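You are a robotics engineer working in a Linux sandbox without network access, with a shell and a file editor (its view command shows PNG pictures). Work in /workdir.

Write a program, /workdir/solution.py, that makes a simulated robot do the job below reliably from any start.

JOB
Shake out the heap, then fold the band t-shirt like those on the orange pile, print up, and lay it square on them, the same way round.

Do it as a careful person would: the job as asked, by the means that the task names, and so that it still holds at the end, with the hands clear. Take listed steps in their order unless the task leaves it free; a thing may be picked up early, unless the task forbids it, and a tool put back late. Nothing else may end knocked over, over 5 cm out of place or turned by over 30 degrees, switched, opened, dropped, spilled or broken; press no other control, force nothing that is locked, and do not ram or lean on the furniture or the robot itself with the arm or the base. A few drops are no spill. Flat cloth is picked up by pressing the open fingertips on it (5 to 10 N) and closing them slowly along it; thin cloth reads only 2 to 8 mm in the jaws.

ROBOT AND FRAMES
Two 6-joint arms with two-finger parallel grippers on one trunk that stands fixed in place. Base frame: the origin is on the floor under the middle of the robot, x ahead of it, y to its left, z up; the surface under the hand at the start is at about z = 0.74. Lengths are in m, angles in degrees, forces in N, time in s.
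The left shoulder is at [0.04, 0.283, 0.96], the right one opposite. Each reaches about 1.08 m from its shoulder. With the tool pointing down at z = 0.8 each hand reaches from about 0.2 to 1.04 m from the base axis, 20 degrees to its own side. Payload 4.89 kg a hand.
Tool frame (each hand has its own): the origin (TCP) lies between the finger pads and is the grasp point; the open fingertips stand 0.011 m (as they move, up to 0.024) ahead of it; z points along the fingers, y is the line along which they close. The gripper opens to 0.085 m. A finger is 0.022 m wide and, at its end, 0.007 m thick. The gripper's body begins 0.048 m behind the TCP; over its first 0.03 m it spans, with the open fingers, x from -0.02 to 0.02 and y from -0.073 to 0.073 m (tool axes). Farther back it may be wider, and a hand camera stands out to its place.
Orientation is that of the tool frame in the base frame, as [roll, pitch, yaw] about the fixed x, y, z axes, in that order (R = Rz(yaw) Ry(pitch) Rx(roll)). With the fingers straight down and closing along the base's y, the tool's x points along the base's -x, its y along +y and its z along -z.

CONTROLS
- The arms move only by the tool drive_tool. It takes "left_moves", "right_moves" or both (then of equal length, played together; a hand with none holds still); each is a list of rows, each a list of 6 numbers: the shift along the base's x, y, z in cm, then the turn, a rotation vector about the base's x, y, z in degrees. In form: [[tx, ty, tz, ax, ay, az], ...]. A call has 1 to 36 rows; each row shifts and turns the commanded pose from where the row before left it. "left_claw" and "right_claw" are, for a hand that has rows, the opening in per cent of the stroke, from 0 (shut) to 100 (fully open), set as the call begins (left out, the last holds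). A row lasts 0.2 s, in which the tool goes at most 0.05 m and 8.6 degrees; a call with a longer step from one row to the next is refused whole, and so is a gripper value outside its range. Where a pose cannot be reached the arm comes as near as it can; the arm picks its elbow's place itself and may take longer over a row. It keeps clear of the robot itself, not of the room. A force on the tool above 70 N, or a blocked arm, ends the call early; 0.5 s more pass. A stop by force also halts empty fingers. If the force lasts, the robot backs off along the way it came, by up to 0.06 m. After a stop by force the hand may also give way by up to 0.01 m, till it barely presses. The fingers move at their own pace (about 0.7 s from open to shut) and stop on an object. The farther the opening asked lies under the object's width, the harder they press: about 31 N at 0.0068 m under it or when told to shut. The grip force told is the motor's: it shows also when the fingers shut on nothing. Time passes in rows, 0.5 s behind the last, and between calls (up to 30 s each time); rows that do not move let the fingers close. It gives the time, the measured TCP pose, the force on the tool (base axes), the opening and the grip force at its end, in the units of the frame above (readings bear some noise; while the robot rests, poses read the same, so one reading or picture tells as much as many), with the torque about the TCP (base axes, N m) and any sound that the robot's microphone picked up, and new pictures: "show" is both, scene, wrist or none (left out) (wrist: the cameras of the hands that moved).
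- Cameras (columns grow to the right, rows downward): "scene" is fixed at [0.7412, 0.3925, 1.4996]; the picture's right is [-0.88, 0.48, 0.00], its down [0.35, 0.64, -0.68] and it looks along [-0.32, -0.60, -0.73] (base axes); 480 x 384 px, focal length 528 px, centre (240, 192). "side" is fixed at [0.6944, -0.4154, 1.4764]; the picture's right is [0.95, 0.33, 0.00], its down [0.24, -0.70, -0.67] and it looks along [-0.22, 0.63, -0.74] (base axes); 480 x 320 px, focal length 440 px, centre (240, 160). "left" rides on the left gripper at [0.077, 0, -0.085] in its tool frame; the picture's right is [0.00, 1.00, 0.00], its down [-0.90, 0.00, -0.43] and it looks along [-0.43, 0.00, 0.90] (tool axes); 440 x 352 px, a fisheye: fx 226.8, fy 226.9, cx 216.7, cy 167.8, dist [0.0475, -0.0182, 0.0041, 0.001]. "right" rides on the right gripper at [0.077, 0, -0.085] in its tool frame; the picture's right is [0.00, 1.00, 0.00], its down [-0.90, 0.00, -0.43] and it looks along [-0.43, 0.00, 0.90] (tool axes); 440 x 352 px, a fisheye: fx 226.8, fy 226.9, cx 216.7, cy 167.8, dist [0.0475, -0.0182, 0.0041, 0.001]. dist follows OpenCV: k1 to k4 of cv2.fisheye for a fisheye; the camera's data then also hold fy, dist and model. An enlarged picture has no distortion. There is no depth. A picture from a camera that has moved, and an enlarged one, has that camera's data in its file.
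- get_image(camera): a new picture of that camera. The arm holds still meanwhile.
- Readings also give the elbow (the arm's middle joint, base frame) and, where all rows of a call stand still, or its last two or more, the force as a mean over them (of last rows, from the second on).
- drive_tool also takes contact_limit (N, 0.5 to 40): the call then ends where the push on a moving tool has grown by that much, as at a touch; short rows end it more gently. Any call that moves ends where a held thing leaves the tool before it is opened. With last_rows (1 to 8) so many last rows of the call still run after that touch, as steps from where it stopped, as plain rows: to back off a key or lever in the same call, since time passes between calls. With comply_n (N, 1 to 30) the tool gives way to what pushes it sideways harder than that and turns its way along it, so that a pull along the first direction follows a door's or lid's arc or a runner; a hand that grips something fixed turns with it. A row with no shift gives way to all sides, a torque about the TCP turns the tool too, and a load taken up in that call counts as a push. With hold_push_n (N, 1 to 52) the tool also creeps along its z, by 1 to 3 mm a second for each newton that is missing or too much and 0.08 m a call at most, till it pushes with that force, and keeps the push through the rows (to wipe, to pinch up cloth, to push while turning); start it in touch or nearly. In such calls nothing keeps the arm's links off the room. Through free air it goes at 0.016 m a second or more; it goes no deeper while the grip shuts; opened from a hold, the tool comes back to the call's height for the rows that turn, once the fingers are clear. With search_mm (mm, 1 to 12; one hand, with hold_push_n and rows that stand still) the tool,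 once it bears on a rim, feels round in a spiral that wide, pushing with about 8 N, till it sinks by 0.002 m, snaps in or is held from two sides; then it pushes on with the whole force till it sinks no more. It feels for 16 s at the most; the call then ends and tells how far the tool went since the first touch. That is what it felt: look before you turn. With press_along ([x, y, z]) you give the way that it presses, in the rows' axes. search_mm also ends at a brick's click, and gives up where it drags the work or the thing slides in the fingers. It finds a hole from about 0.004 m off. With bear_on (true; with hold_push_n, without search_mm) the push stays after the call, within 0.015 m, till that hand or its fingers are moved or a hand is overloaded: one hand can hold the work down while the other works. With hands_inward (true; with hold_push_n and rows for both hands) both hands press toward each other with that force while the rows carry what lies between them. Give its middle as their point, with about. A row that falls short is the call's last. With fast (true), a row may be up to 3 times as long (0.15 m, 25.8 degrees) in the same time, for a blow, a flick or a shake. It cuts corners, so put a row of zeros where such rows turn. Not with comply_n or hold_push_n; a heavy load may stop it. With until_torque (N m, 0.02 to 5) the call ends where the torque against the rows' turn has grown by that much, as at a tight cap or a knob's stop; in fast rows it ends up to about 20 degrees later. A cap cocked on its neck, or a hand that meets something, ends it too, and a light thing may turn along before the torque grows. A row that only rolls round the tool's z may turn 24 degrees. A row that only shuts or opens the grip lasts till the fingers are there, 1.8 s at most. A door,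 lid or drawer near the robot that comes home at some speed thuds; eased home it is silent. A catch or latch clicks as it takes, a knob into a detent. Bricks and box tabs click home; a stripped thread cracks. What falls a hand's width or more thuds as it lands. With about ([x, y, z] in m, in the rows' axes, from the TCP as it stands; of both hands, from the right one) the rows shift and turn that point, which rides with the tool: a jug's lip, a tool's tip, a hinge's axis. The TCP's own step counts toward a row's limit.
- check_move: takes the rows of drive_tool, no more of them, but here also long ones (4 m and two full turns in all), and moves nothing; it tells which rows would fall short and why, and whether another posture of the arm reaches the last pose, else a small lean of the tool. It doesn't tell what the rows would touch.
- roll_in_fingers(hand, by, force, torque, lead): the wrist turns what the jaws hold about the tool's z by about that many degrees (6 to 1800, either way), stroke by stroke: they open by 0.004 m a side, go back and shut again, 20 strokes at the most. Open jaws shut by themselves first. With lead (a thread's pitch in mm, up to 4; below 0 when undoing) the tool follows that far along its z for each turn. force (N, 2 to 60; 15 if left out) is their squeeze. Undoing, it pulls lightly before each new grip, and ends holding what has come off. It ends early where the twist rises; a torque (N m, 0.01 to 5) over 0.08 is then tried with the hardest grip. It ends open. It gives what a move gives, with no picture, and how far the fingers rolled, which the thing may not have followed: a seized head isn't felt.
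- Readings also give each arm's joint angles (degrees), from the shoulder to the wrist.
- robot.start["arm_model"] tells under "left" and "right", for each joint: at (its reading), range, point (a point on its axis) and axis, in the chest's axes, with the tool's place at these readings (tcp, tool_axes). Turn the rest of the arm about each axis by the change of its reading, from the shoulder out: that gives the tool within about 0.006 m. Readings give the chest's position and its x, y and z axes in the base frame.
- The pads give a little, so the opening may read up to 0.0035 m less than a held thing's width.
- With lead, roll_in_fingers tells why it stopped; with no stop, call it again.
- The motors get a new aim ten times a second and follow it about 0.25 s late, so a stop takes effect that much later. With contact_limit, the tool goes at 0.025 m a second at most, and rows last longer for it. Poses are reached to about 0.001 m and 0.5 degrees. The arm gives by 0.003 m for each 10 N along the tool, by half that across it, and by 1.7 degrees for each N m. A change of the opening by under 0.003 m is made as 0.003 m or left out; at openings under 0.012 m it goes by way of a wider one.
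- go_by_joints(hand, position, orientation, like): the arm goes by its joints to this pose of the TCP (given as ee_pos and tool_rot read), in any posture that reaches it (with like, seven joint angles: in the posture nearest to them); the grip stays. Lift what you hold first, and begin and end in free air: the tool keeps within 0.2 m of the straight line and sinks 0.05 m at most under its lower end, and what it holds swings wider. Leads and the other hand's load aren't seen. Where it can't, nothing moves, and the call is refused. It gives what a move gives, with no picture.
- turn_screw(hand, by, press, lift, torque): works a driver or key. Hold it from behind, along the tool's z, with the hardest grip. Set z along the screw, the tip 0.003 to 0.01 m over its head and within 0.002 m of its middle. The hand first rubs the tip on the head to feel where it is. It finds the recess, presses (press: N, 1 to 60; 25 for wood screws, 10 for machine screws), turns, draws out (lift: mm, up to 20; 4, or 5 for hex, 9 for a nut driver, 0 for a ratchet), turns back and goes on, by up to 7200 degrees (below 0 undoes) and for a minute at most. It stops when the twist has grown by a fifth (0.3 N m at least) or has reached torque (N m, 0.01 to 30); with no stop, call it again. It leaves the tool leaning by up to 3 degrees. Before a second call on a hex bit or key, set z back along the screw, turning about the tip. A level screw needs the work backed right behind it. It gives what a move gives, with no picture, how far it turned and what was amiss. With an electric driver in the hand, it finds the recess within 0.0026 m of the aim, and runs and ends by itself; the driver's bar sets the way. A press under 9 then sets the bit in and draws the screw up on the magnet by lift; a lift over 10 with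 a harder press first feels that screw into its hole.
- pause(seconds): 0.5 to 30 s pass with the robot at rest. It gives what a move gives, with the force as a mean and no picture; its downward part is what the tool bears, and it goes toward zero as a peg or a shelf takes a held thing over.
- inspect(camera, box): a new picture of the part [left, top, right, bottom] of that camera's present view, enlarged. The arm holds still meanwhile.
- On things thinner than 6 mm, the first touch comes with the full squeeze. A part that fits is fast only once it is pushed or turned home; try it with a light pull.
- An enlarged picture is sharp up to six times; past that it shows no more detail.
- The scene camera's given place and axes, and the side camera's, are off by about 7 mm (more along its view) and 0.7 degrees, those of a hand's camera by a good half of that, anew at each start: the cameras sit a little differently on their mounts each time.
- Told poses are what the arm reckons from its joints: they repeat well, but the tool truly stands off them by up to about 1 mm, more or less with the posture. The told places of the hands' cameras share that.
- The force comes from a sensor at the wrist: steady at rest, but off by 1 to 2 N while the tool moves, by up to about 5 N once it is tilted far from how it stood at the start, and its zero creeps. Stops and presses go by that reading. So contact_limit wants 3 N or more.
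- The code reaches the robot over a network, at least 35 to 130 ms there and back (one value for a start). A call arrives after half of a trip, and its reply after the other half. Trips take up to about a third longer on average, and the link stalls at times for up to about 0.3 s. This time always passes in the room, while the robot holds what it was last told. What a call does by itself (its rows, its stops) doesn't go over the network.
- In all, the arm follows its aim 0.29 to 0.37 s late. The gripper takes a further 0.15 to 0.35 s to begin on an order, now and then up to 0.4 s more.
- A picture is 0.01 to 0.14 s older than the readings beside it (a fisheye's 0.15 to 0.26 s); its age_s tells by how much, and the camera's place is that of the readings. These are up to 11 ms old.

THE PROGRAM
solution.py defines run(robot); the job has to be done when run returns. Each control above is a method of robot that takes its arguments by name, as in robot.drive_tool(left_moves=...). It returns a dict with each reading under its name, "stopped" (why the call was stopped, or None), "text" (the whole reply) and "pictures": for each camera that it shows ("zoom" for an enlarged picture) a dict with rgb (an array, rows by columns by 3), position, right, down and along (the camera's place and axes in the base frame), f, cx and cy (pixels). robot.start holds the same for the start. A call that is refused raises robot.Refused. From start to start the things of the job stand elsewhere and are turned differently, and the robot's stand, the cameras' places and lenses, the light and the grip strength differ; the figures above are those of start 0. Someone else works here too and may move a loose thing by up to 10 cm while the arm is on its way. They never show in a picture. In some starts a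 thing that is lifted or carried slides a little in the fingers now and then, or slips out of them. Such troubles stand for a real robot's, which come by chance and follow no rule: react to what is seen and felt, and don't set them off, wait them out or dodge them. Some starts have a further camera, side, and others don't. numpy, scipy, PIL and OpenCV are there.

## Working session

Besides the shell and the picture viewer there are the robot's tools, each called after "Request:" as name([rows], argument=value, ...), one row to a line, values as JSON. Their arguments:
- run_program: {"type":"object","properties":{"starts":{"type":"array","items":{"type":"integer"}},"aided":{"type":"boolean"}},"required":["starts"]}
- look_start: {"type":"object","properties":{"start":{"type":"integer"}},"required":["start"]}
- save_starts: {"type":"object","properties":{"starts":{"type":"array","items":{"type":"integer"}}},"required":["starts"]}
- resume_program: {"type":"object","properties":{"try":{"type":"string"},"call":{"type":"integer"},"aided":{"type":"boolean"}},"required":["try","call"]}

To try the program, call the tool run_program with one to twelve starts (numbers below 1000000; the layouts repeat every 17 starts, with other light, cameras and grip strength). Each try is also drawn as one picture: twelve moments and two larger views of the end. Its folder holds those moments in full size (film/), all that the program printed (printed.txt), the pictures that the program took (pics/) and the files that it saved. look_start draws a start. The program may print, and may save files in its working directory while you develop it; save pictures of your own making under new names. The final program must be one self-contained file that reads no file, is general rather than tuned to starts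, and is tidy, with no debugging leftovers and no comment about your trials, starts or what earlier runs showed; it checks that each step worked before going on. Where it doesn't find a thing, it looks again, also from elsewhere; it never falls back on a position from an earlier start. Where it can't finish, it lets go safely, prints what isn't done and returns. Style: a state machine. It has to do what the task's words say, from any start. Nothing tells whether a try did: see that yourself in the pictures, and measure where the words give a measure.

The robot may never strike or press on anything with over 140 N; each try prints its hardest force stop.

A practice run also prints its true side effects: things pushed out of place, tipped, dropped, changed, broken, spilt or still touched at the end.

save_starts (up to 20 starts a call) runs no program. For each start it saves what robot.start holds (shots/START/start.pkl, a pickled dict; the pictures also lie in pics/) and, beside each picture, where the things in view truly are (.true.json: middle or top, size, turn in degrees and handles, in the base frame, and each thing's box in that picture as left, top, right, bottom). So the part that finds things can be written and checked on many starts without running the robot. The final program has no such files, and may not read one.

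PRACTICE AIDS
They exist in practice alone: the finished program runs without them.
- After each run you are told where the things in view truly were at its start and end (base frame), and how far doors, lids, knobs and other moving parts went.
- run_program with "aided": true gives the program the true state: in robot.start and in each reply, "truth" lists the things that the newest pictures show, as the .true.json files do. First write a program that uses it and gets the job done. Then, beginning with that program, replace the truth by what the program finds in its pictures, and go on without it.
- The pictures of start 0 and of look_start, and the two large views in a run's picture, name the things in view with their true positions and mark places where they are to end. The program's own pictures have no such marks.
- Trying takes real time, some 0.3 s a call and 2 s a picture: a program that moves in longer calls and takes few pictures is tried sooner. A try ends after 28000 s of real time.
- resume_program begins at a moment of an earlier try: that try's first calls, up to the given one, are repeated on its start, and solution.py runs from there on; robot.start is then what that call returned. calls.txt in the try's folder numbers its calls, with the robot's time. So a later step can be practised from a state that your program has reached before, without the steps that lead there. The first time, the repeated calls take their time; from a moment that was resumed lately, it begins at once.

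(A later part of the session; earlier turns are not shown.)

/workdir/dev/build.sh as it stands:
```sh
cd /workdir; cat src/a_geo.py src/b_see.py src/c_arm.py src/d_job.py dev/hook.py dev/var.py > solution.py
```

```bash
cd /workdir; sed -n '331,$p' src/d_job.py
```

```text
        arms, table = self.arms, self.table
        held = arms.pose['left']
        tail = self.outline[(held[:2] - self.outline) @ table.left > 0.25]
        tip = tail[np.argmax(np.linalg.norm(tail - held[:2], axis=1))]
        inward = unit(held[:2] - tip)
        arms.pinch({'right': pinch_pose('right', tip + 0.02 * inward, heading(inward))}, self.view, held[:2])
        half = (arms.span() + 0.05) / 2
        arms.move(0.4, left=[held + 0.05 * RAISE, table.pose(0.1, 0.12 + half, 1.28, -90)],
                  right=[arms.pose['right'] + 0.16 * RAISE, table.pose(0.1, 0.12 - half, 1.28, 90)])
        left, right = self.tauten(table, 0.86)
        arms.move(0.35,
                  left=[table.pose(*p, -90) for p in ((0.05, left, 1.2), (0.3, left, 1.0), (0.36, left - 0.07, 0.82))],
                  right=[table.pose(*p, 90) for p in ((0.05, right, 1.2), (0.32, right, 0.96), (0.43, right + 0.05, 0.78))])
        arms.release('left')
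        return self.find_shoulder

    def find_shoulder(self):
        """Go on if a shoulder lies free and the hem corner below it is held; else lift the shirt by another point."""
        arms, table = self.arms, self.table
        point = table.at(0.22, 0.15)
        pictures = arms.move(0.55, rest=1, claw=100, look=True, left=[
            np.r_[arms.pose['left'][:2] + 0.04 * table.left, 0.95], look_pose('left', point, 1.17, table.angle - 20)])
        self.see_shirt(pictures['left'], point)
        neck, misfit = fit_shape(self.view, self.outline, UPPER_SIDE)
        held = arms.pose['right'][:2]
        dbg('diag', 1, round(misfit, 4), self.print_shows(), neck.angle, neck.local(held).round(3))
        if misfit < 0.008 and np.linalg.norm(neck.local(held) - HEM) < 0.22:
            self.aim_at_shoulder(neck)
            return self.shake
        self.aim_at_tip(extreme(self.outline, -table.ahead), 0.03)
        arms.release('right')
        arms.move(0.5, right=[arms.pose['right'] + 0.15 * RAISE])
        return self.lift

    def take_hem(self):
        """Take the near hem corner of a shirt that lies print up. Shaken by that side, it lands print down."""
        if self.rounds >= MOST_ROUNDS:
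            return self.give_up
        self.rounds += 1
        neck = fit_shape(self.view, self.outline, WHOLE_SIDE)[0]
        self.aim_at_shoulder(neck)
        self.arms.pinch({'right': pinch_pose('right', self.hem_corner(neck), neck.angle)}, self.view, self.shirt)
        return self.shake

    def shake(self):
        """Hold the shirt by a shoulder and the hem, shake it and lay it print down with that side folded in."""
        arms, work = self.arms, self.work
        arms.pinch({'left': pinch_pose('left', *self.grip)}, self.view, self.shirt)
        half = min(arms.span(), 0.57) / 2
        high = {'left': 1.29, 'right': 1.37}
        arms.move(0.4, **{hand: [np.r_[arms.pose[hand][:2], 0.96],
                                 work.pose(0.05, SIDE[hand] * half, high[hand], -90 * SIDE[hand])] for hand in HANDS})
        along = dict(zip(HANDS, self.tauten(work, 0.65)))

        def path(hand, *places):
            return [np.r_[work.at(ahead, along[hand]), z] for ahead, z in places]

        arms.move(0.65, rest=2,
                  **{hand: path(hand, *((ahead, high[hand]) for ahead in (0.15, 0, 0.15, 0, -0.19))) for hand in HANDS})
        far = FAR_FOLD
        arms.move(0.3, left=path('left', (-0.16, 1.25), (far - 0.04, 0.80), (far, 0.76), (far, 0.752)),
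                  right=path('right', (-0.16, 1.33), (far - 0.01, 0.86), (far + 0.045, 0.81), (far + 0.01, 0.825),
                             (far - 0.05, 0.80), (far - 0.08, 0.757)))
        arms.release(*HANDS)
        self.shirt = work.at(0.15, 0.03)
        return self.assess

    def fold_side(self):
        """Fold the near side over, by the cuff and the hem corner."""
        arms, work = self.arms, self.work
        neck = fit_shape(self.view, self.outline, UPPER_SIDE + [(-0.45, 0.25)])[0]
        shape = neck.local(self.outline)
        far = edge_line(shape, np.linspace(-0.08, -0.6, 14), -1)
        dbg('far', far(-0.08).round(3), far(-0.6).round(3))
        grips = {'left': extreme(shape, (0.1, 1)) - (0.008, 0.016), 'right': neck.local(self.hem_corner(neck))}
        width = {'left': WIDTH + SLEEVE_ALLOWANCE - 0.002, 'right': WIDTH - 0.008}
        yaws = {'left': neck.angle - 180, 'right': neck.angle}
        arms.pinch({hand: pinch_pose(hand, neck.world(grips[hand]), yaws[hand]) for hand in HANDS}, self.view, self.shirt)
        pull = max(0.02, work.local(neck.at(-0.6, far(-0.6) + WIDTH))[0] - 0.048)
        paths = {}
        for hand, (along, across) in grips.items():
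            start = neck.at(along, across + pull)
            end = neck.at(along, 2 * (far(along) + width[hand]) - across + pull)
            paths[hand] = [np.r_[neck.at(along, across + 0.01), 0.755], np.r_[start, 0.76],
                           *arc(start, end, 0.8, 0.76, 0.758)]
        arms.move(0.3, **paths)
        arms.release(*HANDS)
        self.shirt = neck.at(-0.34, pull)
        return self.assess

    def fold_length(self):
        """Roll the collar half over the hem half, so that the print comes on top and the sleeves stay inside."""
        arms = self.arms
        self.see_shirt(self.picture, self.shirt, TABLE_Z + 0.01)
        box = straightened(self.outline, self.work.left)
        strip = Frame(box.at(box.length / 2, 0), box.angle)
        shape = strip.local(self.outline)
        dbg('widths', [(edge(shape, 0, s, 1) - edge(shape, 0, s, -1)).round(3).item() for s in (-0.06, -0.1, -0.2, -0.3, -0.4, -0.5, -0.6)])
        starts, ends = {}, {}
        for hand in HANDS:
            inset, bite, way = COLLAR_GRIP[hand]
            across = edge(shape, 0, -0.07, -SIDE[hand]) + inset * SIDE[hand]
            along = edge(shape, 1, across, 1) - bite
            starts[hand] = strip.at(along, across)
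            ends[hand] = strip.at(-way - along, across - 0.003 * SIDE[hand])

        # The strip is first drawn along itself, so far that the left hand can finish the fold.
        steps = np.arange(0.02, 0.45, 0.01)
        least, enough = (next((s for s in steps if distance('left', ends['left'] + s * strip.ahead) < reach), steps[-1])
                         for reach in (1.015, 1.005))
        room = max([0.] + [s for s in steps if distance('right', starts['right'] + s * strip.ahead) < 1.04])
        shift = np.clip(room, least, enough)
        lead = min(shift, room)
        height = next(h for h in np.arange(0.12, 0.6, 0.01) if shortening(h) - shortening(0.12) >= shift - lead)
        dbg('shift', round(shift, 3), 'lead', round(lead, 3), 'height', round(height, 2), 'strip', strip.origin.round(3), round(strip.angle, 1))
        poses = self.pinch_end(starts, strip.angle, 30)
        paths = {}
        for hand in HANDS:
            start, end = Frame(starts[hand], strip.angle), Frame(ends[hand] + shift * strip.ahead, strip.angle)
            angles = poses[hand][3:] + np.array([-18, END_TILT]) * (hand == 'left')
            paths[hand] = [np.r_[start.origin, 0.76], np.r_[start.at(0.3 * lead, 0), TABLE_Z + 0.8 * height],
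                           np.r_[start.at(lead, 0), TABLE_Z + height], np.r_[start.at(lead - height, 0), TABLE_Z + ROLL],
                           np.r_[end.at(0.2, 0), TABLE_Z + ROLL, angles], np.r_[end.at(0.04, 0), TABLE_Z + 0.055],
                           np.r_[end.origin, TABLE_Z + LET_HEIGHT]]
        arms.move(**paths)
        self.withdraw(-strip.ahead)
        self.shirt = strip.at(shift - 1.5 * LENGTH, 0)
        return self.assess

    def fetch_pile(self):
        """Bring the pile in line with the folded shirt, with its collar end next to the fold."""
        self.see_pile(self.look_at_pile())
        pile, pack = self.pile, self.pack
        rim = np.vstack([np.linspace(a, b, 20) for a, b in zip(pack.corners(), np.roll(pack.corners(), 1, axis=0))])

        def cost(shift):
            """Of pushing the pile to where both hands can take it between them."""
            moved = Frame(pile.world(shift), pile.angle)
            poses = self.beside(moved, 0)
            gap = np.max(abs(moved.local(rim)) - (LENGTH / 2, WIDTH / 2), axis=1).min()
            overhang = TABLE_FRONT + 0.14 - self.table.local(moved.origin)[0]
            strain = max(0, distance('right', poses['right']) - CLAMP_REACH) + max(0, 0.05 - clearance(poses))
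            blocked = np.any(shift) and (gap < 0.07 or overhang > 0)
            return 100 * blocked + 30 * strain + np.linalg.norm(shift) + abs(shift).min()

        def suits(place, reach):
            return (np.linalg.norm(rim - place.origin, axis=1).min() > 0.24
                    and distance('right', place.at(0.01 - LENGTH / 2, -0.11)) < reach
                    and clearance(self.beside(place, 0)) > 0.05)

        shifts = [size * toward(-90 + slant) for size in np.arange(0.04, 0.4, 0.02) for slant in (0, -12, 12, -24, 24)]
        shift = min([np.zeros(2)] + shifts, key=cost)
        ends = [Frame(pack.at(-pack.length / 2, 0) - travel * toward(pack.angle + slant), pack.angle + 0.82 * slant)
                for slant in range(0, 33, 4) for travel in np.arange(0.38, 0.5, 0.005)]
        places = [Frame(end.at(LENGTH / 2, 0), end.angle) for end in ends]
        place = next((place for reach in (1., 1.02, 1.04) for place in places if suits(place, reach)), None)
        if place is None:
            raise Trouble('there is no place where both hands reach over the pile')
        dbg('fetch', 'shift', shift.round(2), round(cost(shift), 3), 'place', place.origin.round(3), round(place.angle, 1))
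        if np.any(shift):
            self.move_pile(self.push_pile, pile.world(shift), pile.angle)
            self.see_pile(self.look_at_pile())
        self.move_pile(self.swing_pile, place.origin, place.angle)
        return self.carry

    def carry(self):
        """Draw the folded shirt by its fold over the pile."""
        arms, planned = self.arms, self.pile
        picture = self.look_at_pile((planned.origin + self.pack.origin) / 2)
        self.see_pile(picture)
        self.see_pack(picture)
        dbg('carry', zoom='left')
        pile, pack = self.pile, self.pack
        if np.linalg.norm(pile.origin - planned.origin) > 0.06 or pile.ahead @ planned.ahead < 0.95:
            raise Trouble('the pile did not come to the shirt')
        shape = pack.local(self.outline)
        grips = {}
        for hand in HANDS:
            across = edge(shape, 0, 0.05 - pack.length / 2, SIDE[hand]) - 0.03 * SIDE[hand]
            grips[hand] = edge(shape, 1, across, -1) + 0.014, across
        poses = self.pinch_end({hand: pack.world(grips[hand]) for hand in HANDS}, pack.angle + 180, 45)
        crease = edge_line(shape[:, ::-1], np.linspace(-0.1, 0.1, 11), -1)
        turn = wrap(pile.angle - pack.angle) + math.degrees(crease[1]) + 0.5
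        fold = np.array([crease(0), 0])
        dbg('crease', round(math.degrees(crease[1]), 1), 'turn', round(turn, 1))
        start, goal = pack.world(fold), pile.at(FOLD_GOAL, 0)
        paths = {hand: [] for hand in HANDS}
        for share, turned, z in ((0, 0, 0.765), (0.06, 0.1, DRAG_Z - 0.015), (0.15, 0.28, DRAG_Z), (0.4, 0.6, DRAG_Z),
                                 (0.85, 0.95, DRAG_Z), (1, 1, PILE_Z + LET_HEIGHT)):
            bar = Frame(start + share * (goal - start), pack.angle + turned * turn)
            for hand in HANDS:
                angles = poses[hand][3:] + (turned * turn, 0) + share ** 2 * np.array([15, 6]) * (hand == 'right')
                paths[hand].append(np.r_[bar.world(grips[hand] - fold), z, angles])
        self.covered, self.pack = True, None
        arms.move(0.15, **paths)
        self.withdraw(-pile.ahead)
        return self.check

    def check(self):
        """See that the shirt lies square on the pile, while it can still be done over."""
        if (self.misplacement(self.look_at_pile()) > TOLERANCE + 0.005 or REJECT('laid')) and self.rounds < MOST_ROUNDS:
            raise Trouble('the shirt does not lie square on the pile')
        return self.finish

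    def finish(self):
        """Put the pile back in its place, and look at the result."""
        self.return_pile()
        if self.misplacement(self.picture) > TOLERANCE + 0.005:
            print('Not done: the folded shirt does not lie square on the pile.')
        else:
            print('Done: the shirt lies folded on the pile.')
        return None

    def free_hands(self):
        """Set down what the hands hold, and draw them up and apart."""
        arms = self.arms
        arms.take_stock()
        carrier = next((hand for hand in HANDS if hand in arms.holding and (self.covered or arms.pose[hand][2] > 0.9)), None)
        empty = [hand for hand in HANDS if hand != carrier]
        if any(hand in arms.holding or arms.last[hand + '_opening'] < 0.03 for hand in empty):
            arms.release(*empty)
        for hand in empty:
            with contextlib.suppress(Trouble):
                arms.move(**{hand: [arms.pose[hand] + 0.08 * RAISE * (arms.pose[hand][2] < 1), swung(hand, arms.pose[hand])]})
        if carrier:
            self.put_down(carrier)

    def take_off(self):
        """Take the shirt off the pile, by a part that lies on the table or else by its middle."""
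        picture = self.look_at_pile()
        try:
            self.see_shirt(picture, self.pile.origin)
            point, z = self.view.grid.reshape(-1, 2)[np.argmax(self.view.depth(self.outline))], TABLE_Z
        except Trouble:
            self.view, point, z = self.pile_view(picture), self.pile.at(0.1, 0), PILE_Z
        pose = pinch_pose('left', point, heading(point - BASE['left'][:2]), z=z)
        self.arms.pinch({'left': pose}, self.view, self.pile.origin)
        self.put_down('left')

    def recover(self):
        """Clear the pile and put it back, and go on from how the shirt lies then."""
        self.free_hands()
        if self.covered:
            self.take_off()
        self.return_pile()
        self.shirt = self.work.at(0.2, 0.)
        return self.assess

    def give_up(self):
        for step in (self.free_hands, lambda: self.arms.release(*HANDS), self.return_pile, self.free_hands):
            with contextlib.suppress(Trouble):
                step()
        print('Not done: the shirt is not folded and laid on the pile.')
        return None


def run(robot):
    job = Job(robot)
    state, troubles = job.survey, 0
    while state:
        try:
            state = state()
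        except Trouble as trouble:
            print(f'{state.__name__}: {trouble}')
            dbg('TROUBLE', state.__name__, trouble)
            troubles += 1
            if troubles > MOST_TROUBLES or not job.table:
                state = job.give_up
            elif state == job.finish:
                with contextlib.suppress(Trouble):
                    job.free_hands()
            else:
                state = job.recover
```

```bash
cd /workdir; cat > dev/var.py <<'E'
VAR={k:{'MOST_ROUNDS':2} for k in range(17)}
VAR[2]={'MOST_ROUNDS':3,'REJ':['flip']}
E
sh dev/build.sh; cat dev/ms.sh; sh dev/ms.sh 16 3 2 2>&1 | tail -30
```

```text
cd /workdir/dev; python mock2.py "$@" 2>&1 | python -c "
import sys,re
for l in sys.stdin:
    m=re.search(r'GAP (-?[\d.]+)',l)
    if 'clock' in l or 'place' in l or 'Error' in l or 'line' in l or 'TROUBLE' in l or 'LOW' in l or 'FAR' in l or (m and float(m[1])<0.038): print(l.rstrip()[:150])
"
16 clock 172.9 cpu 1.9
    * fetch shift [-0.02 -0.04] 0.827 place [0.585 0.4  ] -64.6
3 clock 173.1 cpu 1.7
    * fetch shift [-0.01 -0.06] 0.072 place [0.603 0.355] -72.4
2 clock 195.4 cpu 2.2
    * fetch shift [ 0.   -0.04] 0.04 place [0.637 0.304] -86.3
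    [91] finish/return_pile/swing_pile ... ff 0 GAP 0.034 (0, 4)
```

Request:
run_program(starts=[16,3,15,12,11,13,0,5,6,10,2,4], aided=true)

```text
start 16: the program ran to its end; ended at 100 s after 42 calls; force stops 0; side effects: none; picture: runs/018_start16/film.png
truly, at the start (base frame, m): band t-shirt middle [0.825, -0.162, 0.784], its own corners (two of the hem, then the upper outer ends) [[0.836, -0.068, 0.744], [0.841, -0.177, 0.742], [0.716, -0.057, 0.752], [0.898, -0.108, 0.741]], the middle of its top edge [0.771, -0.264, 0.744], 12% lying open; folded band t-shirt middle [0.674, 0.418, 0.769], turned -78.0 degrees
truly, at the end (base frame, m): band t-shirt middle [0.985, 0.073, 0.767], its own corners (two of the hem, then the upper outer ends) [[0.946, -0.112, 0.742], [1.002, -0.212, 0.742], [0.968, 0.138, 0.745], [1.002, 0.255, 0.77]], the middle of its top edge [0.834, 0.155, 0.747], 25% lying open
take_tail: the cloth is out of reach
Not done: the shirt is not folded and laid on the pile.

start 3: the program ran to its end; ended at 207 s after 90 calls; force stops 0; side effects: none; picture: runs/018_start3/film.png
truly, at the start (base frame, m): band t-shirt middle [0.765, -0.018, 0.784], its own corners (two of the hem, then the upper outer ends) [[0.722, 0.067, 0.744], [0.787, -0.02, 0.742], [0.616, 0.009, 0.752], [0.795, 0.068, 0.741]], the middle of its top edge [0.777, -0.132, 0.744], 12% lying open; folded band t-shirt middle [0.548, 0.495, 0.769], turned -77.0 degrees
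truly, at the end (base frame, m): band t-shirt middle [0.532, 0.506, 0.791], its own corners (two of the hem, then the upper outer ends) [[0.659, 0.579, 0.788], [0.654, 0.509, 0.787], [0.558, 0.51, 0.787], [0.557, 0.471, 0.798]], the middle of its top edge [0.708, 0.548, 0.781], 27% lying open
Done: the shirt lies folded on the pile.

start 15: the program ran to its end; ended at 215 s after 90 calls; force stops 0; side effects: none; picture: runs/018_start15/film.png
truly, at the start (base frame, m): band t-shirt middle [0.693, -0.076, 0.784], its own corners (two of the hem, then the upper outer ends) [[0.648, 0.007, 0.744], [0.715, -0.078, 0.742], [0.543, -0.054, 0.752], [0.721, 0.011, 0.741]], the middle of its top edge [0.709, -0.19, 0.744], 12% lying open
truly, at the end (base frame, m): band t-shirt middle [0.454, 0.564, 0.79], its own corners (two of the hem, then the upper outer ends) [[0.569, 0.638, 0.794], [0.603, 0.565, 0.789], [0.501, 0.617, 0.785], [0.49, 0.535, 0.79]], the middle of its top edge [0.629, 0.598, 0.781], 29% lying open
Done: the shirt lies folded on the pile.

start 12: the program ran to its end; ended at 204 s after 90 calls; force stops 0; side effects: none; picture: runs/018_start12/film.png
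truly, at the start (base frame, m): band t-shirt middle [0.727, 0.117, 0.784], its own corners (two of the hem, then the upper outer ends) [[0.735, 0.211, 0.744], [0.744, 0.103, 0.742], [0.614, 0.219, 0.752], [0.798, 0.174, 0.741]], the middle of its top edge [0.676, 0.014, 0.744], 12% lying open; folded band t-shirt middle [0.457, 0.669, 0.769], turned -94.0 degrees; folded band t-shirt middle [0.473, 0.668, 0.749], turned -96.0 degrees
truly, at the end (base frame, m): band t-shirt middle [0.444, 0.684, 0.792], its own corners (two of the hem, then the upper outer ends) [[0.591, 0.692, 0.794], [0.569, 0.59, 0.79], [0.491, 0.704, 0.788], [0.458, 0.65, 0.79]], the middle of its top edge [0.62, 0.682, 0.781], 27% lying open
Done: the shirt lies folded on the pile.

start 11: the program ran to its end; ended at 217 s after 93 calls; force stops 0; side effects: none; picture: runs/018_start11/film.png
truly, at the start (base frame, m): band t-shirt middle [0.778, 0.04, 0.784], its own corners (two of the hem, then the upper outer ends) [[0.752, 0.13, 0.744], [0.799, 0.033, 0.742], [0.636, 0.092, 0.752], [0.823, 0.119, 0.741]], the middle of its top edge [0.77, -0.075, 0.744], 12% lying open; folded band t-shirt middle [0.568, 0.542, 0.769], turned -103.0 degrees
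truly, at the end (base frame, m): band t-shirt middle [0.559, 0.537, 0.793], its own corners (two of the hem, then the upper outer ends) [[0.702, 0.54, 0.786], [0.672, 0.428, 0.788], [0.6, 0.551, 0.786], [0.587, 0.505, 0.793]], the middle of its top edge [0.728, 0.486, 0.781], 26% lying open
Done: the shirt lies folded on the pile.

start 13: the program ran to its end; ended at 225 s after 93 calls; force stops 0; side effects: none; picture: runs/018_start13/film.png
truly, at the start (base frame, m): band t-shirt middle [0.681, 0.043, 0.784], its own corners (two of the hem, then the upper outer ends) [[0.677, 0.137, 0.744], [0.7, 0.032, 0.742], [0.556, 0.129, 0.752], [0.744, 0.109, 0.741]], the middle of its top edge [0.644, -0.066, 0.744], 12% lying open
truly, at the end (base frame, m): band t-shirt middle [0.454, 0.724, 0.79], its own corners (two of the hem, then the upper outer ends) [[0.584, 0.738, 0.787], [0.575, 0.675, 0.788], [0.516, 0.755, 0.784], [0.485, 0.685, 0.791]], the middle of its top edge [0.64, 0.722, 0.781], 29% lying open
Done: the shirt lies folded on the pile.

start 0: the program ran to its end; ended at 211 s after 93 calls; force stops 0; side effects: none; picture: runs/018_start0/film.png
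truly, at the start (base frame, m): band t-shirt middle [0.707, -0.049, 0.784], its own corners (two of the hem, then the upper outer ends) [[0.708, 0.045, 0.744], [0.725, -0.061, 0.742], [0.587, 0.043, 0.752], [0.773, 0.013, 0.741]], the middle of its top edge [0.665, -0.156, 0.744], 12% lying open
truly, at the end (base frame, m): band t-shirt middle [0.462, 0.579, 0.791], its own corners (two of the hem, then the upper outer ends) [[0.603, 0.576, 0.786], [0.567, 0.476, 0.787], [0.489, 0.565, 0.789], [0.488, 0.526, 0.79]], the middle of its top edge [0.633, 0.502, 0.781], 29% lying open
Done: the shirt lies folded on the pile.

start 5: the program ran to its end; ended at 287 s after 119 calls; force stops 0; side effects: none; picture: runs/018_start5/film.png
truly, at the start (base frame, m): band t-shirt middle [0.719, -0.175, 0.784], its own corners (two of the hem, then the upper outer ends) [[0.701, -0.082, 0.744], [0.739, -0.183, 0.742], [0.583, -0.107, 0.752], [0.771, -0.1, 0.741]], the middle of its top edge [0.698, -0.288, 0.744], 12% lying open; folded band t-shirt middle [0.49, 0.363, 0.769], turned -98.0 degrees; folded band t-shirt middle [0.506, 0.363, 0.749], turned -101.0 degrees
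truly, at the end (base frame, m): band t-shirt middle [0.842, 0.007, 0.766], its own corners (two of the hem, then the upper outer ends) [[0.928, -0.307, 0.742], [0.796, -0.024, 0.742], [0.714, 0.187, 0.741], [0.879, -0.23, 0.773]], the middle of its top edge [0.785, 0.095, 0.742], 22% lying open
check: the shirt does not lie square on the pile
Not done: the shirt is not folded and laid on the pile.

start 6: the program ran to its end; ended at 233 s after 99 calls; force stops 0; side effects: none; picture: runs/018_start6/film.png
truly, at the start (base frame, m): band t-shirt middle [0.741, -0.156, 0.784], its own corners (two of the hem, then the upper outer ends) [[0.745, -0.061, 0.744], [0.758, -0.169, 0.742], [0.624, -0.059, 0.752], [0.809, -0.096, 0.741]], the middle of its top edge [0.694, -0.261, 0.744], 12% lying open
truly, at the end (base frame, m): band t-shirt middle [0.585, 0.566, 0.792], its own corners (two of the hem, then the upper outer ends) [[0.693, 0.633, 0.793], [0.703, 0.571, 0.79], [0.623, 0.573, 0.785], [0.657, 0.548, 0.803]], the middle of its top edge [0.762, 0.564, 0.781], 29% lying open
Done: the shirt lies folded on the pile.

start 10: the program ran to its end; ended at 236 s after 93 calls; force stops 0; side effects: none; picture: runs/018_start10/film.png
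truly, at the start (base frame, m): band t-shirt middle [0.727, 0.054, 0.784], its own corners (two of the hem, then the upper outer ends) [[0.718, 0.147, 0.744], [0.747, 0.043, 0.742], [0.598, 0.132, 0.752], [0.786, 0.123, 0.741]], the middle of its top edge [0.697, -0.057, 0.744], 12% lying open; folded band t-shirt middle [0.531, 0.651, 0.769], turned -74.0 degrees; folded band t-shirt middle [0.543, 0.66, 0.749], turned -76.0 degrees
truly, at the end (base frame, m): band t-shirt middle [0.522, 0.642, 0.791], its own corners (two of the hem, then the upper outer ends) [[0.627, 0.68, 0.785], [0.663, 0.623, 0.788], [0.57, 0.687, 0.784], [0.571, 0.619, 0.796]], the middle of its top edge [0.694, 0.687, 0.781], 28% lying open
Done: the shirt lies folded on the pile.

start 2: the program ran to its end; ended at 278 s after 122 calls; force stops 0; side effects: none; picture: runs/018_start2/film.png
truly, at the start (base frame, m): band t-shirt middle [0.713, -0.058, 0.784], its own corners (two of the hem, then the upper outer ends) [[0.668, 0.024, 0.744], [0.735, -0.06, 0.742], [0.563, -0.037, 0.752], [0.74, 0.029, 0.741]], the middle of its top edge [0.729, -0.172, 0.744], 12% lying open
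truly, at the end (base frame, m): band t-shirt middle [0.46, 0.508, 0.792], its own corners (two of the hem, then the upper outer ends) [[0.602, 0.565, 0.786], [0.593, 0.487, 0.788], [0.507, 0.539, 0.79], [0.489, 0.457, 0.797]], the middle of its top edge [0.638, 0.515, 0.781], 27% lying open
Done: the shirt lies folded on the pile.

start 4: the program ran to its end; ended at 224 s after 93 calls; force stops 0; side effects: none; picture: runs/018_start4/film.png
truly, at the start (base frame, m): band t-shirt middle [0.692, -0.106, 0.784], its own corners (two of the hem, then the upper outer ends) [[0.708, -0.013, 0.744], [0.708, -0.121, 0.742], [0.587, 0.003, 0.752], [0.767, -0.055, 0.741]], the middle of its top edge [0.634, -0.206, 0.744], 12% lying open
truly, at the end (base frame, m): band t-shirt middle [0.43, 0.538, 0.791], its own corners (two of the hem, then the upper outer ends) [[0.561, 0.562, 0.785], [0.561, 0.489, 0.787], [0.485, 0.556, 0.784], [0.459, 0.511, 0.789]], the middle of its top edge [0.609, 0.547, 0.781], 29% lying open
Done: the shirt lies folded on the pile.
```

```bash
cd /workdir; cat dev/f2.py; python dev/f2.py 018 3 15 12 11 13 0 5 6 10 2 4; for s in 3 15 12 11 13 0 5 6 10 2 4; do echo == $s; grep -E '\* (laid|crease|pack|assess|TROUBLE|fetch|flat)' runs/018_start$s/log.txt; done
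```

```text
import sys,ast,numpy as np,math,re
# f2.py run starts : estimates against truth at the carry, and the shirt in the top slab's frame at the first check
run=sys.argv[1]
for k in sys.argv[2:]:
    T=P=Q=None; est=pk=None; at=None; done=False
    for l in open(f'runs/{run}_start{k}/log.txt'):
        if l.startswith('      T '): T=ast.literal_eval(l[8:])
        if l.startswith('      P '):
            p=ast.literal_eval(l[8:])
            if p['centre'][2]>0.76: P=p
            else: Q=p
        if l.startswith('   * pile'):
            m=re.search(r'array\(\[ *([-\d.]+) *, *([-\d.]+) *\]\), ([-\d.]+)',l)
            if m: est=list(map(float,m.groups()))
        if l.startswith('   * pack'): pk=l.split()[2:5]
        if l.startswith('   * carry'): at=(T,P,Q,est,pk)
        if l.startswith('   * laid') and at: done=True; lab=l.strip()[7:]; break
    if not done: print(k,'-'); continue
    T0,_,_,est,pk=at
    a=math.radians(P['yaw']+90); A=np.array([[math.cos(a),math.sin(a)],[-math.sin(a),math.cos(a)]]); loc=lambda p:(np.array(p)[...,:2]-P['centre'][:2])@A.T*1000
    f=lambda p:'(%4d,%4d)'%tuple(p)
    def show(T):
        C=loc(T['corners']); c=C.mean(0); o=[C[np.argmax((C-c)@d)] for d in ((-1,1),(-1,-1),(1,1),(1,-1))]
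        ang=math.degrees(math.atan2(*(o[2]+o[3]-o[0]-o[1])[::-1]))
        return f"crease L{f(o[0])} R{f(o[1])} open L{f(o[2])} R{f(o[3])} neck{f(loc(T['neck']))} hem{f(loc(T['own_corners'][0]))}{f(loc(T['own_corners'][1]))} turn {ang:.0f} top {T['top_z']}"
    print(f"{k:>3} pile est{f(loc(est[:2]))} {(est[2]-P['yaw']-90+180)%360-180:.1f} lower{f(loc(Q['centre']))} {Q['yaw']-P['yaw']:.0f} pack {float(pk[0])-P['yaw']-90:.1f} {pk[1:]} | {lab}\n      before {show(T0)}\n      after  {show(T)}")
  3 pile est(   2,   7) -1.7 lower(  15,   3) -3 pack -10.4 ['0.357', '0.27'] | over [0.007 0.008] label [ 0.011 -0.012] 6.4
      before crease L( 274, 140) R( 231,-110) open L( 591,  77) R( 580,-142) neck( 581, -33) hem( 546,  10)( 512, -46) turn -8 top 0.784
      after  crease L(-174, 126) R(-157,-123) open L( 144, 139) R( 177,-107) neck( 165,   4) hem( 125,  46)( 103, -19) turn 3 top 0.815
 15 pile est(   5,   2) -1.0 lower(  14,  -4) -2 pack -355.6 ['0.35', '0.294'] | over [0.015 0.026] label [-0.016 -0.014] -3.1
      before crease L( 232, 146) R( 262,-130) open L( 572, 164) R( 594, -98) neck( 583,  28) hem( 525,  77)( 524,   0) turn 4 top 0.783
      after  crease L(-182, 135) R(-181,-128) open L( 150, 110) R( 130,-162) neck( 148, -29) hem( 104,  27)( 112, -52) turn -5 top 0.817
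 12 pile est(   4,   0) -0.5 lower(  15,   9) -3 pack -5.9 ['0.345', '0.29'] | over [0.011 0.013] label [-0.006  0.011] 6.1
      before crease L( 261, 157) R( 225,-111) open L( 565, 117) R( 549,-139) neck( 570, -10) hem( 534,  15)( 504, -81) turn -6 top 0.785
      after  crease L(-176, 129) R(-174,-123) open L( 128, 135) R( 156,-121) neck( 156,   3) hem( 126,  13)( 106, -88) turn 1 top 0.817
 11 pile est(  15,   0) -0.7 lower(  14,   4) -2 pack -3.0 ['0.356', '0.271'] | over [0.005 0.004] label [-0.003 -0.   ] 2.2
      before crease L( 242, 133) R( 227,-119) open L( 571, 110) R( 575,-133) neck( 575, -13) hem( 521,  46)( 508, -69) turn -3 top 0.785
      after  crease L(-169, 126) R(-169,-122) open L( 138, 122) R( 158,-124) neck( 155, -12) hem( 119,  33)( 112, -81) turn -1 top 0.819
 13 pile est(  -1,   1) -1.0 lower(  16,  -2) -3 pack -357.6 ['0.353', '0.289'] | over [0.014 0.017] label [-0.    -0.006] 2.0
      before crease L( 244, 144) R( 248,-131) open L( 568, 152) R( 592, -99) neck( 581,  29) hem( 525,  50)( 511, -16) turn 3 top 0.795
      after  crease L(-164, 143) R(-180,-133) open L( 149, 128) R( 156,-137) neck( 162,  -9) hem( 106,   7)(  96, -55) turn -2 top 0.816
  0 pile est(   3,  -3) -1.0 lower(  16,  -2) -2 pack -357.1 ['0.345', '0.28'] | over [0.002 0.018] label [ 0.001 -0.015] 4.6
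      before crease L( 235, 155) R( 233,-119) open L( 547, 163) R( 574, -89) neck( 570,  22) hem( 507,  89)( 506, -23) turn 3 top 0.805
      after  crease L(-164, 132) R(-174,-121) open L( 147, 122) R( 159,-146) neck( 170, -29) hem( 118,  32)( 112, -74) turn -3 top 0.831
  5 pile est(  -1,  -2) -0.4 lower(  14,   3) -2 pack -2.9 ['0.337', '0.305'] | over [0.009 0.032] label [-0.002 -0.024] 0.5
      before crease L( 256, 135) R( 250,-153) open L( 560, 105) R( 578,-147) neck( 574, -33) hem( 535,  44)( 541,-102) turn -2 top 0.792
      after  crease L(-173, 143) R(-172,-148) open L( 144,  94) R( 143,-159) neck( 149, -38) hem( 113,  28)( 118,-118) turn -5 top 0.818
  6 pile est(   9,   0) -0.6 lower(  14,   3) -2 pack 0.5 ['0.349', '0.288'] | over [0.008 0.018] label [-0.    -0.014] -4.4
      before crease L( 248, 145) R( 233,-118) open L( 566, 149) R( 552,-114) neck( 564,  27) hem( 510,  67)( 489,  20) turn 1 top 0.799
      after  crease L(-170, 130) R(-169,-119) open L( 148, 133) R( 128,-157) neck( 163, -13) hem( 104,  61)( 106,  -1) turn -3 top 0.823
 10 pile est(   5,  -2) -0.8 lower(  16,  -1) -2 pack -358.9 ['0.354', '0.285'] | over [0.012 0.017] label [-0.001 -0.009] 0.2
      before crease L( 239, 152) R( 243,-124) open L( 549, 148) R( 588, -94) neck( 570,  29) hem( 500,  43)( 511, -24) turn 2 top 0.785
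      after  crease L(-176, 138) R(-178,-137) open L( 133, 116) R( 153,-146) neck( 154, -14) hem(  88,   0)( 104, -66) turn -3 top 0.817
  2 pile est(  11,  -5) 0.3 lower(  14,   1) -1 pack -4.8 ['0.346', '0.277'] | over [0.004 0.006] label [-0.    -0.003] 7.2
      before crease L( 259, 123) R( 237,-147) open L( 575,  93) R( 579,-153) neck( 578, -34) hem( 540,  22)( 524, -54) turn -3 top 0.78
      after  crease L(-169, 121) R(-152,-133) open L( 139, 125) R( 169,-126) neck( 169,  -4) hem( 135,  45)( 123, -31) turn 1 top 0.816
  4 pile est(   3,   0) -1.2 lower(  15,   1) -2 pack 0.4 ['0.347', '0.285'] | over [0.01  0.007] label [-0.014  0.001] 3.9
      before crease L( 258, 142) R( 250,-131) open L( 580, 148) R( 590,-119) neck( 589,  16) hem( 515,  47)( 518, -37) turn 2 top 0.787
      after  crease L(-178, 140) R(-174,-130) open L( 139, 145) R( 145,-134) neck( 154,   5) hem( 107,  22)( 104, -51) turn 0 top 0.816
== 3
   * assess 91.5 0.691 0.502 0.745 False
   * flat 0.0058 91.0 [0.313 0.378]
   * assess 90.8 0.68 0.261 0.92 False
   * assess -90.0 0.366 0.27 0.905 True
   * pack -88.4 0.357 0.268 0.903 [ 0.159 -0.011]
   * fetch shift [ 0.   -0.08] 0.08 place [0.641 0.327] -75.2
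   * pack -88.4 0.357 0.27 0.902 [ 0.161 -0.015]
   * crease 0.8 turn 9.9
   * laid over [0.007 0.008] label [ 0.011 -0.012] 6.4
   * laid over [0.005 0.007] label [ 0.014 -0.007] 2.9
== 15
   * assess 89.1 0.682 0.506 0.734 False
   * flat 0.0053 91.5 [0.298 0.387]
   * assess 88.9 0.673 0.28 0.936 False
   * assess -94.7 0.361 0.3 0.917 True
   * pack -94.5 0.355 0.295 0.916 [ 0.164 -0.004]
   * fetch shift [ 0.   -0.14] 0.14 place [0.661 0.231] -94.5
   * pack -93.6 0.35 0.294 0.916 [ 0.166 -0.003]
   * crease -1.7 turn -6.6
   * laid over [0.015 0.026] label [-0.016 -0.014] -3.1
   * laid over [-0.002  0.014] label [ 0.003 -0.004] -1.5
== 12
   * assess 90.9 0.689 0.488 0.73 False
   * flat 0.007 92.5 [0.314 0.377]
   * assess 91.2 0.684 0.269 0.927 False
   * assess -87.1 0.354 0.292 0.901 True
   * pack -86.5 0.347 0.286 0.901 [0.157 0.01 ]
   * fetch shift [ 0.   -0.16] 0.16 place [0.603 0.348] -76.6
   * pack -85.9 0.345 0.29 0.901 [0.162 0.008]
   * crease 2.1 turn 7.9
   * laid over [0.011 0.013] label [-0.006  0.011] 6.1
   * laid over [-0.001  0.008] label [0.007 0.011] 3.3
== 11
   * assess 92.6 0.677 0.499 0.715 False
   * flat 0.0063 97.5 [0.304 0.372]
   * assess 94.1 0.666 0.26 0.917 False
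   * assess -87.7 0.368 0.276 0.903 True
   * pack -87.3 0.359 0.273 0.902 [0.165 0.005]
   * fetch shift [ 0.   -0.06] 0.06 place [0.664 0.308] -80.8
   * pack -87.0 0.356 0.271 0.908 [0.171 0.002]
   * crease 1.7 turn 4.4
   * laid over [0.005 0.004] label [-0.003 -0.   ] 2.2
   * laid over [-0.004 -0.001] label [0.009 0.008] 0.0
== 13
   * assess 90.3 0.688 0.505 0.741 False
   * flat 0.0043 92.5 [0.299 0.381]
   * assess 90.0 0.681 0.273 0.946 False
   * assess -88.9 0.368 0.293 0.923 True
   * pack -88.2 0.361 0.289 0.915 [0.168 0.001]
   * fetch shift [ 0.   -0.22] 0.22 place [0.593 0.306] -88.2
   * pack -88.6 0.353 0.289 0.91 [ 0.17 -0.  ]
   * crease 1.4 turn -1.6
   * laid over [0.014 0.017] label [-0.    -0.006] 2.0
   * laid over [0.004 0.011] label [0.01 0.  ] 1.6
== 0
   * assess 90.0 0.687 0.498 0.718 False
   * flat 0.0061 92.5 [0.304 0.366]
   * assess 90.0 0.675 0.273 0.937 False
   * assess -87.5 0.363 0.29 0.917 True
   * pack -88.2 0.354 0.283 0.922 [ 0.157 -0.006]
   * fetch shift [ 0.   -0.08] 0.08 place [0.588 0.206] -88.2
   * pack -88.1 0.345 0.28 0.922 [ 0.161 -0.006]
   * crease -1.0 turn -4.3
   * laid over [0.002 0.018] label [ 0.001 -0.015] 4.6
   * laid over [-0.006  0.006] label [ 0.01  -0.005] 4.7
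== 5
   * assess 91.0 0.677 0.501 0.717 False
   * flat 0.0082 94.0 [0.305 0.381]
   * assess 90.0 0.672 0.288 0.91 False
   * assess -86.2 0.346 0.31 0.884 True
   * pack -89.3 0.339 0.303 0.887 [ 0.153 -0.004]
   * fetch shift [0. 0.] 0.0 place [0.658 0.258] -89.3
   * pack -88.9 0.337 0.305 0.883 [ 0.156 -0.006]
   * crease -2.8 turn 0.2
   * laid over [0.009 0.032] label [-0.002 -0.024] 0.5
   * TROUBLE check the shirt does not lie square on the pile
   * assess 68.8 0.219 0.229 0.61 False
   * flat 0.0221 -50.5 [ 0.105 -0.41 ]
== 6
   * assess 91.5 0.709 0.505 0.719 False
   * flat 0.0052 92.0 [0.299 0.375]
   * assess 90.7 0.698 0.275 0.908 False
   * assess -84.4 0.361 0.296 0.897 True
   * pack -84.4 0.351 0.29 0.902 [ 0.161 -0.012]
   * fetch shift [ 0.   -0.14] 0.14 place [0.671 0.304] -81.2
   * pack -84.5 0.349 0.288 0.894 [ 0.171 -0.012]
   * crease 3.7 turn 3.1
   * laid over [0.008 0.018] label [-0.    -0.014] -4.4
   * laid over [0.001 0.017] label [ 0.017 -0.013] -4.9
== 10
   * assess 91.0 0.681 0.506 0.714 False
   * flat 0.006 94.5 [0.302 0.365]
   * assess 90.8 0.676 0.271 0.926 False
   * assess -90.0 0.369 0.294 0.892 True
   * pack -90.1 0.36 0.288 0.895 [0.17  0.004]
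   * fetch shift [-0.05 -0.22] 0.266 place [0.656 0.282] -86.8
   * pack -89.9 0.354 0.285 0.897 [0.171 0.001]
   * crease -2.1 turn -3.4
   * laid over [0.012 0.017] label [-0.001 -0.009] 0.2
   * laid over [-0.003  0.008] label [0.015 0.   ] -1.5
== 2
   * assess 90.6 0.677 0.507 0.716 False
   * flat 0.0071 96.5 [0.297 0.38 ]
   * assess -88.1 0.69 0.499 0.76 True
   * flat 0.0041 91.5 [0.304 0.359]
   * assess 90.0 0.693 0.498 0.759 False
   * flat 0.0034 89.5 [0.322 0.369]
   * assess 89.2 0.688 0.266 0.924 False
   * assess -93.0 0.357 0.284 0.921 True
   * pack -93.4 0.351 0.278 0.922 [ 0.157 -0.   ]
   * fetch shift [ 0.   -0.04] 0.04 place [0.687 0.267] -90.1
   * pack -92.8 0.346 0.277 0.924 [ 0.157 -0.003]
   * crease -0.6 turn 5.0
   * laid over [0.004 0.006] label [-0.    -0.003] 7.2
   * laid over [-0.002  0.003] label [0.006 0.002] 7.8
== 4
   * assess 91.7 0.671 0.502 0.731 False
   * flat 0.007 93.5 [0.294 0.357]
   * assess 91.1 0.664 0.278 0.938 False
   * assess -87.4 0.367 0.299 0.916 True
   * pack -87.2 0.358 0.293 0.92 [0.16  0.003]
   * fetch shift [ 0.   -0.04] 0.04 place [0.593 0.207] -87.2
   * pack -87.6 0.347 0.285 0.918 [0.16  0.003]
   * crease 0.9 turn -0.2
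   * laid over [0.01  0.007] label [-0.014  0.001] 3.9
   * laid over [-0.006  0.009] label [0.003 0.006] 1.5
```

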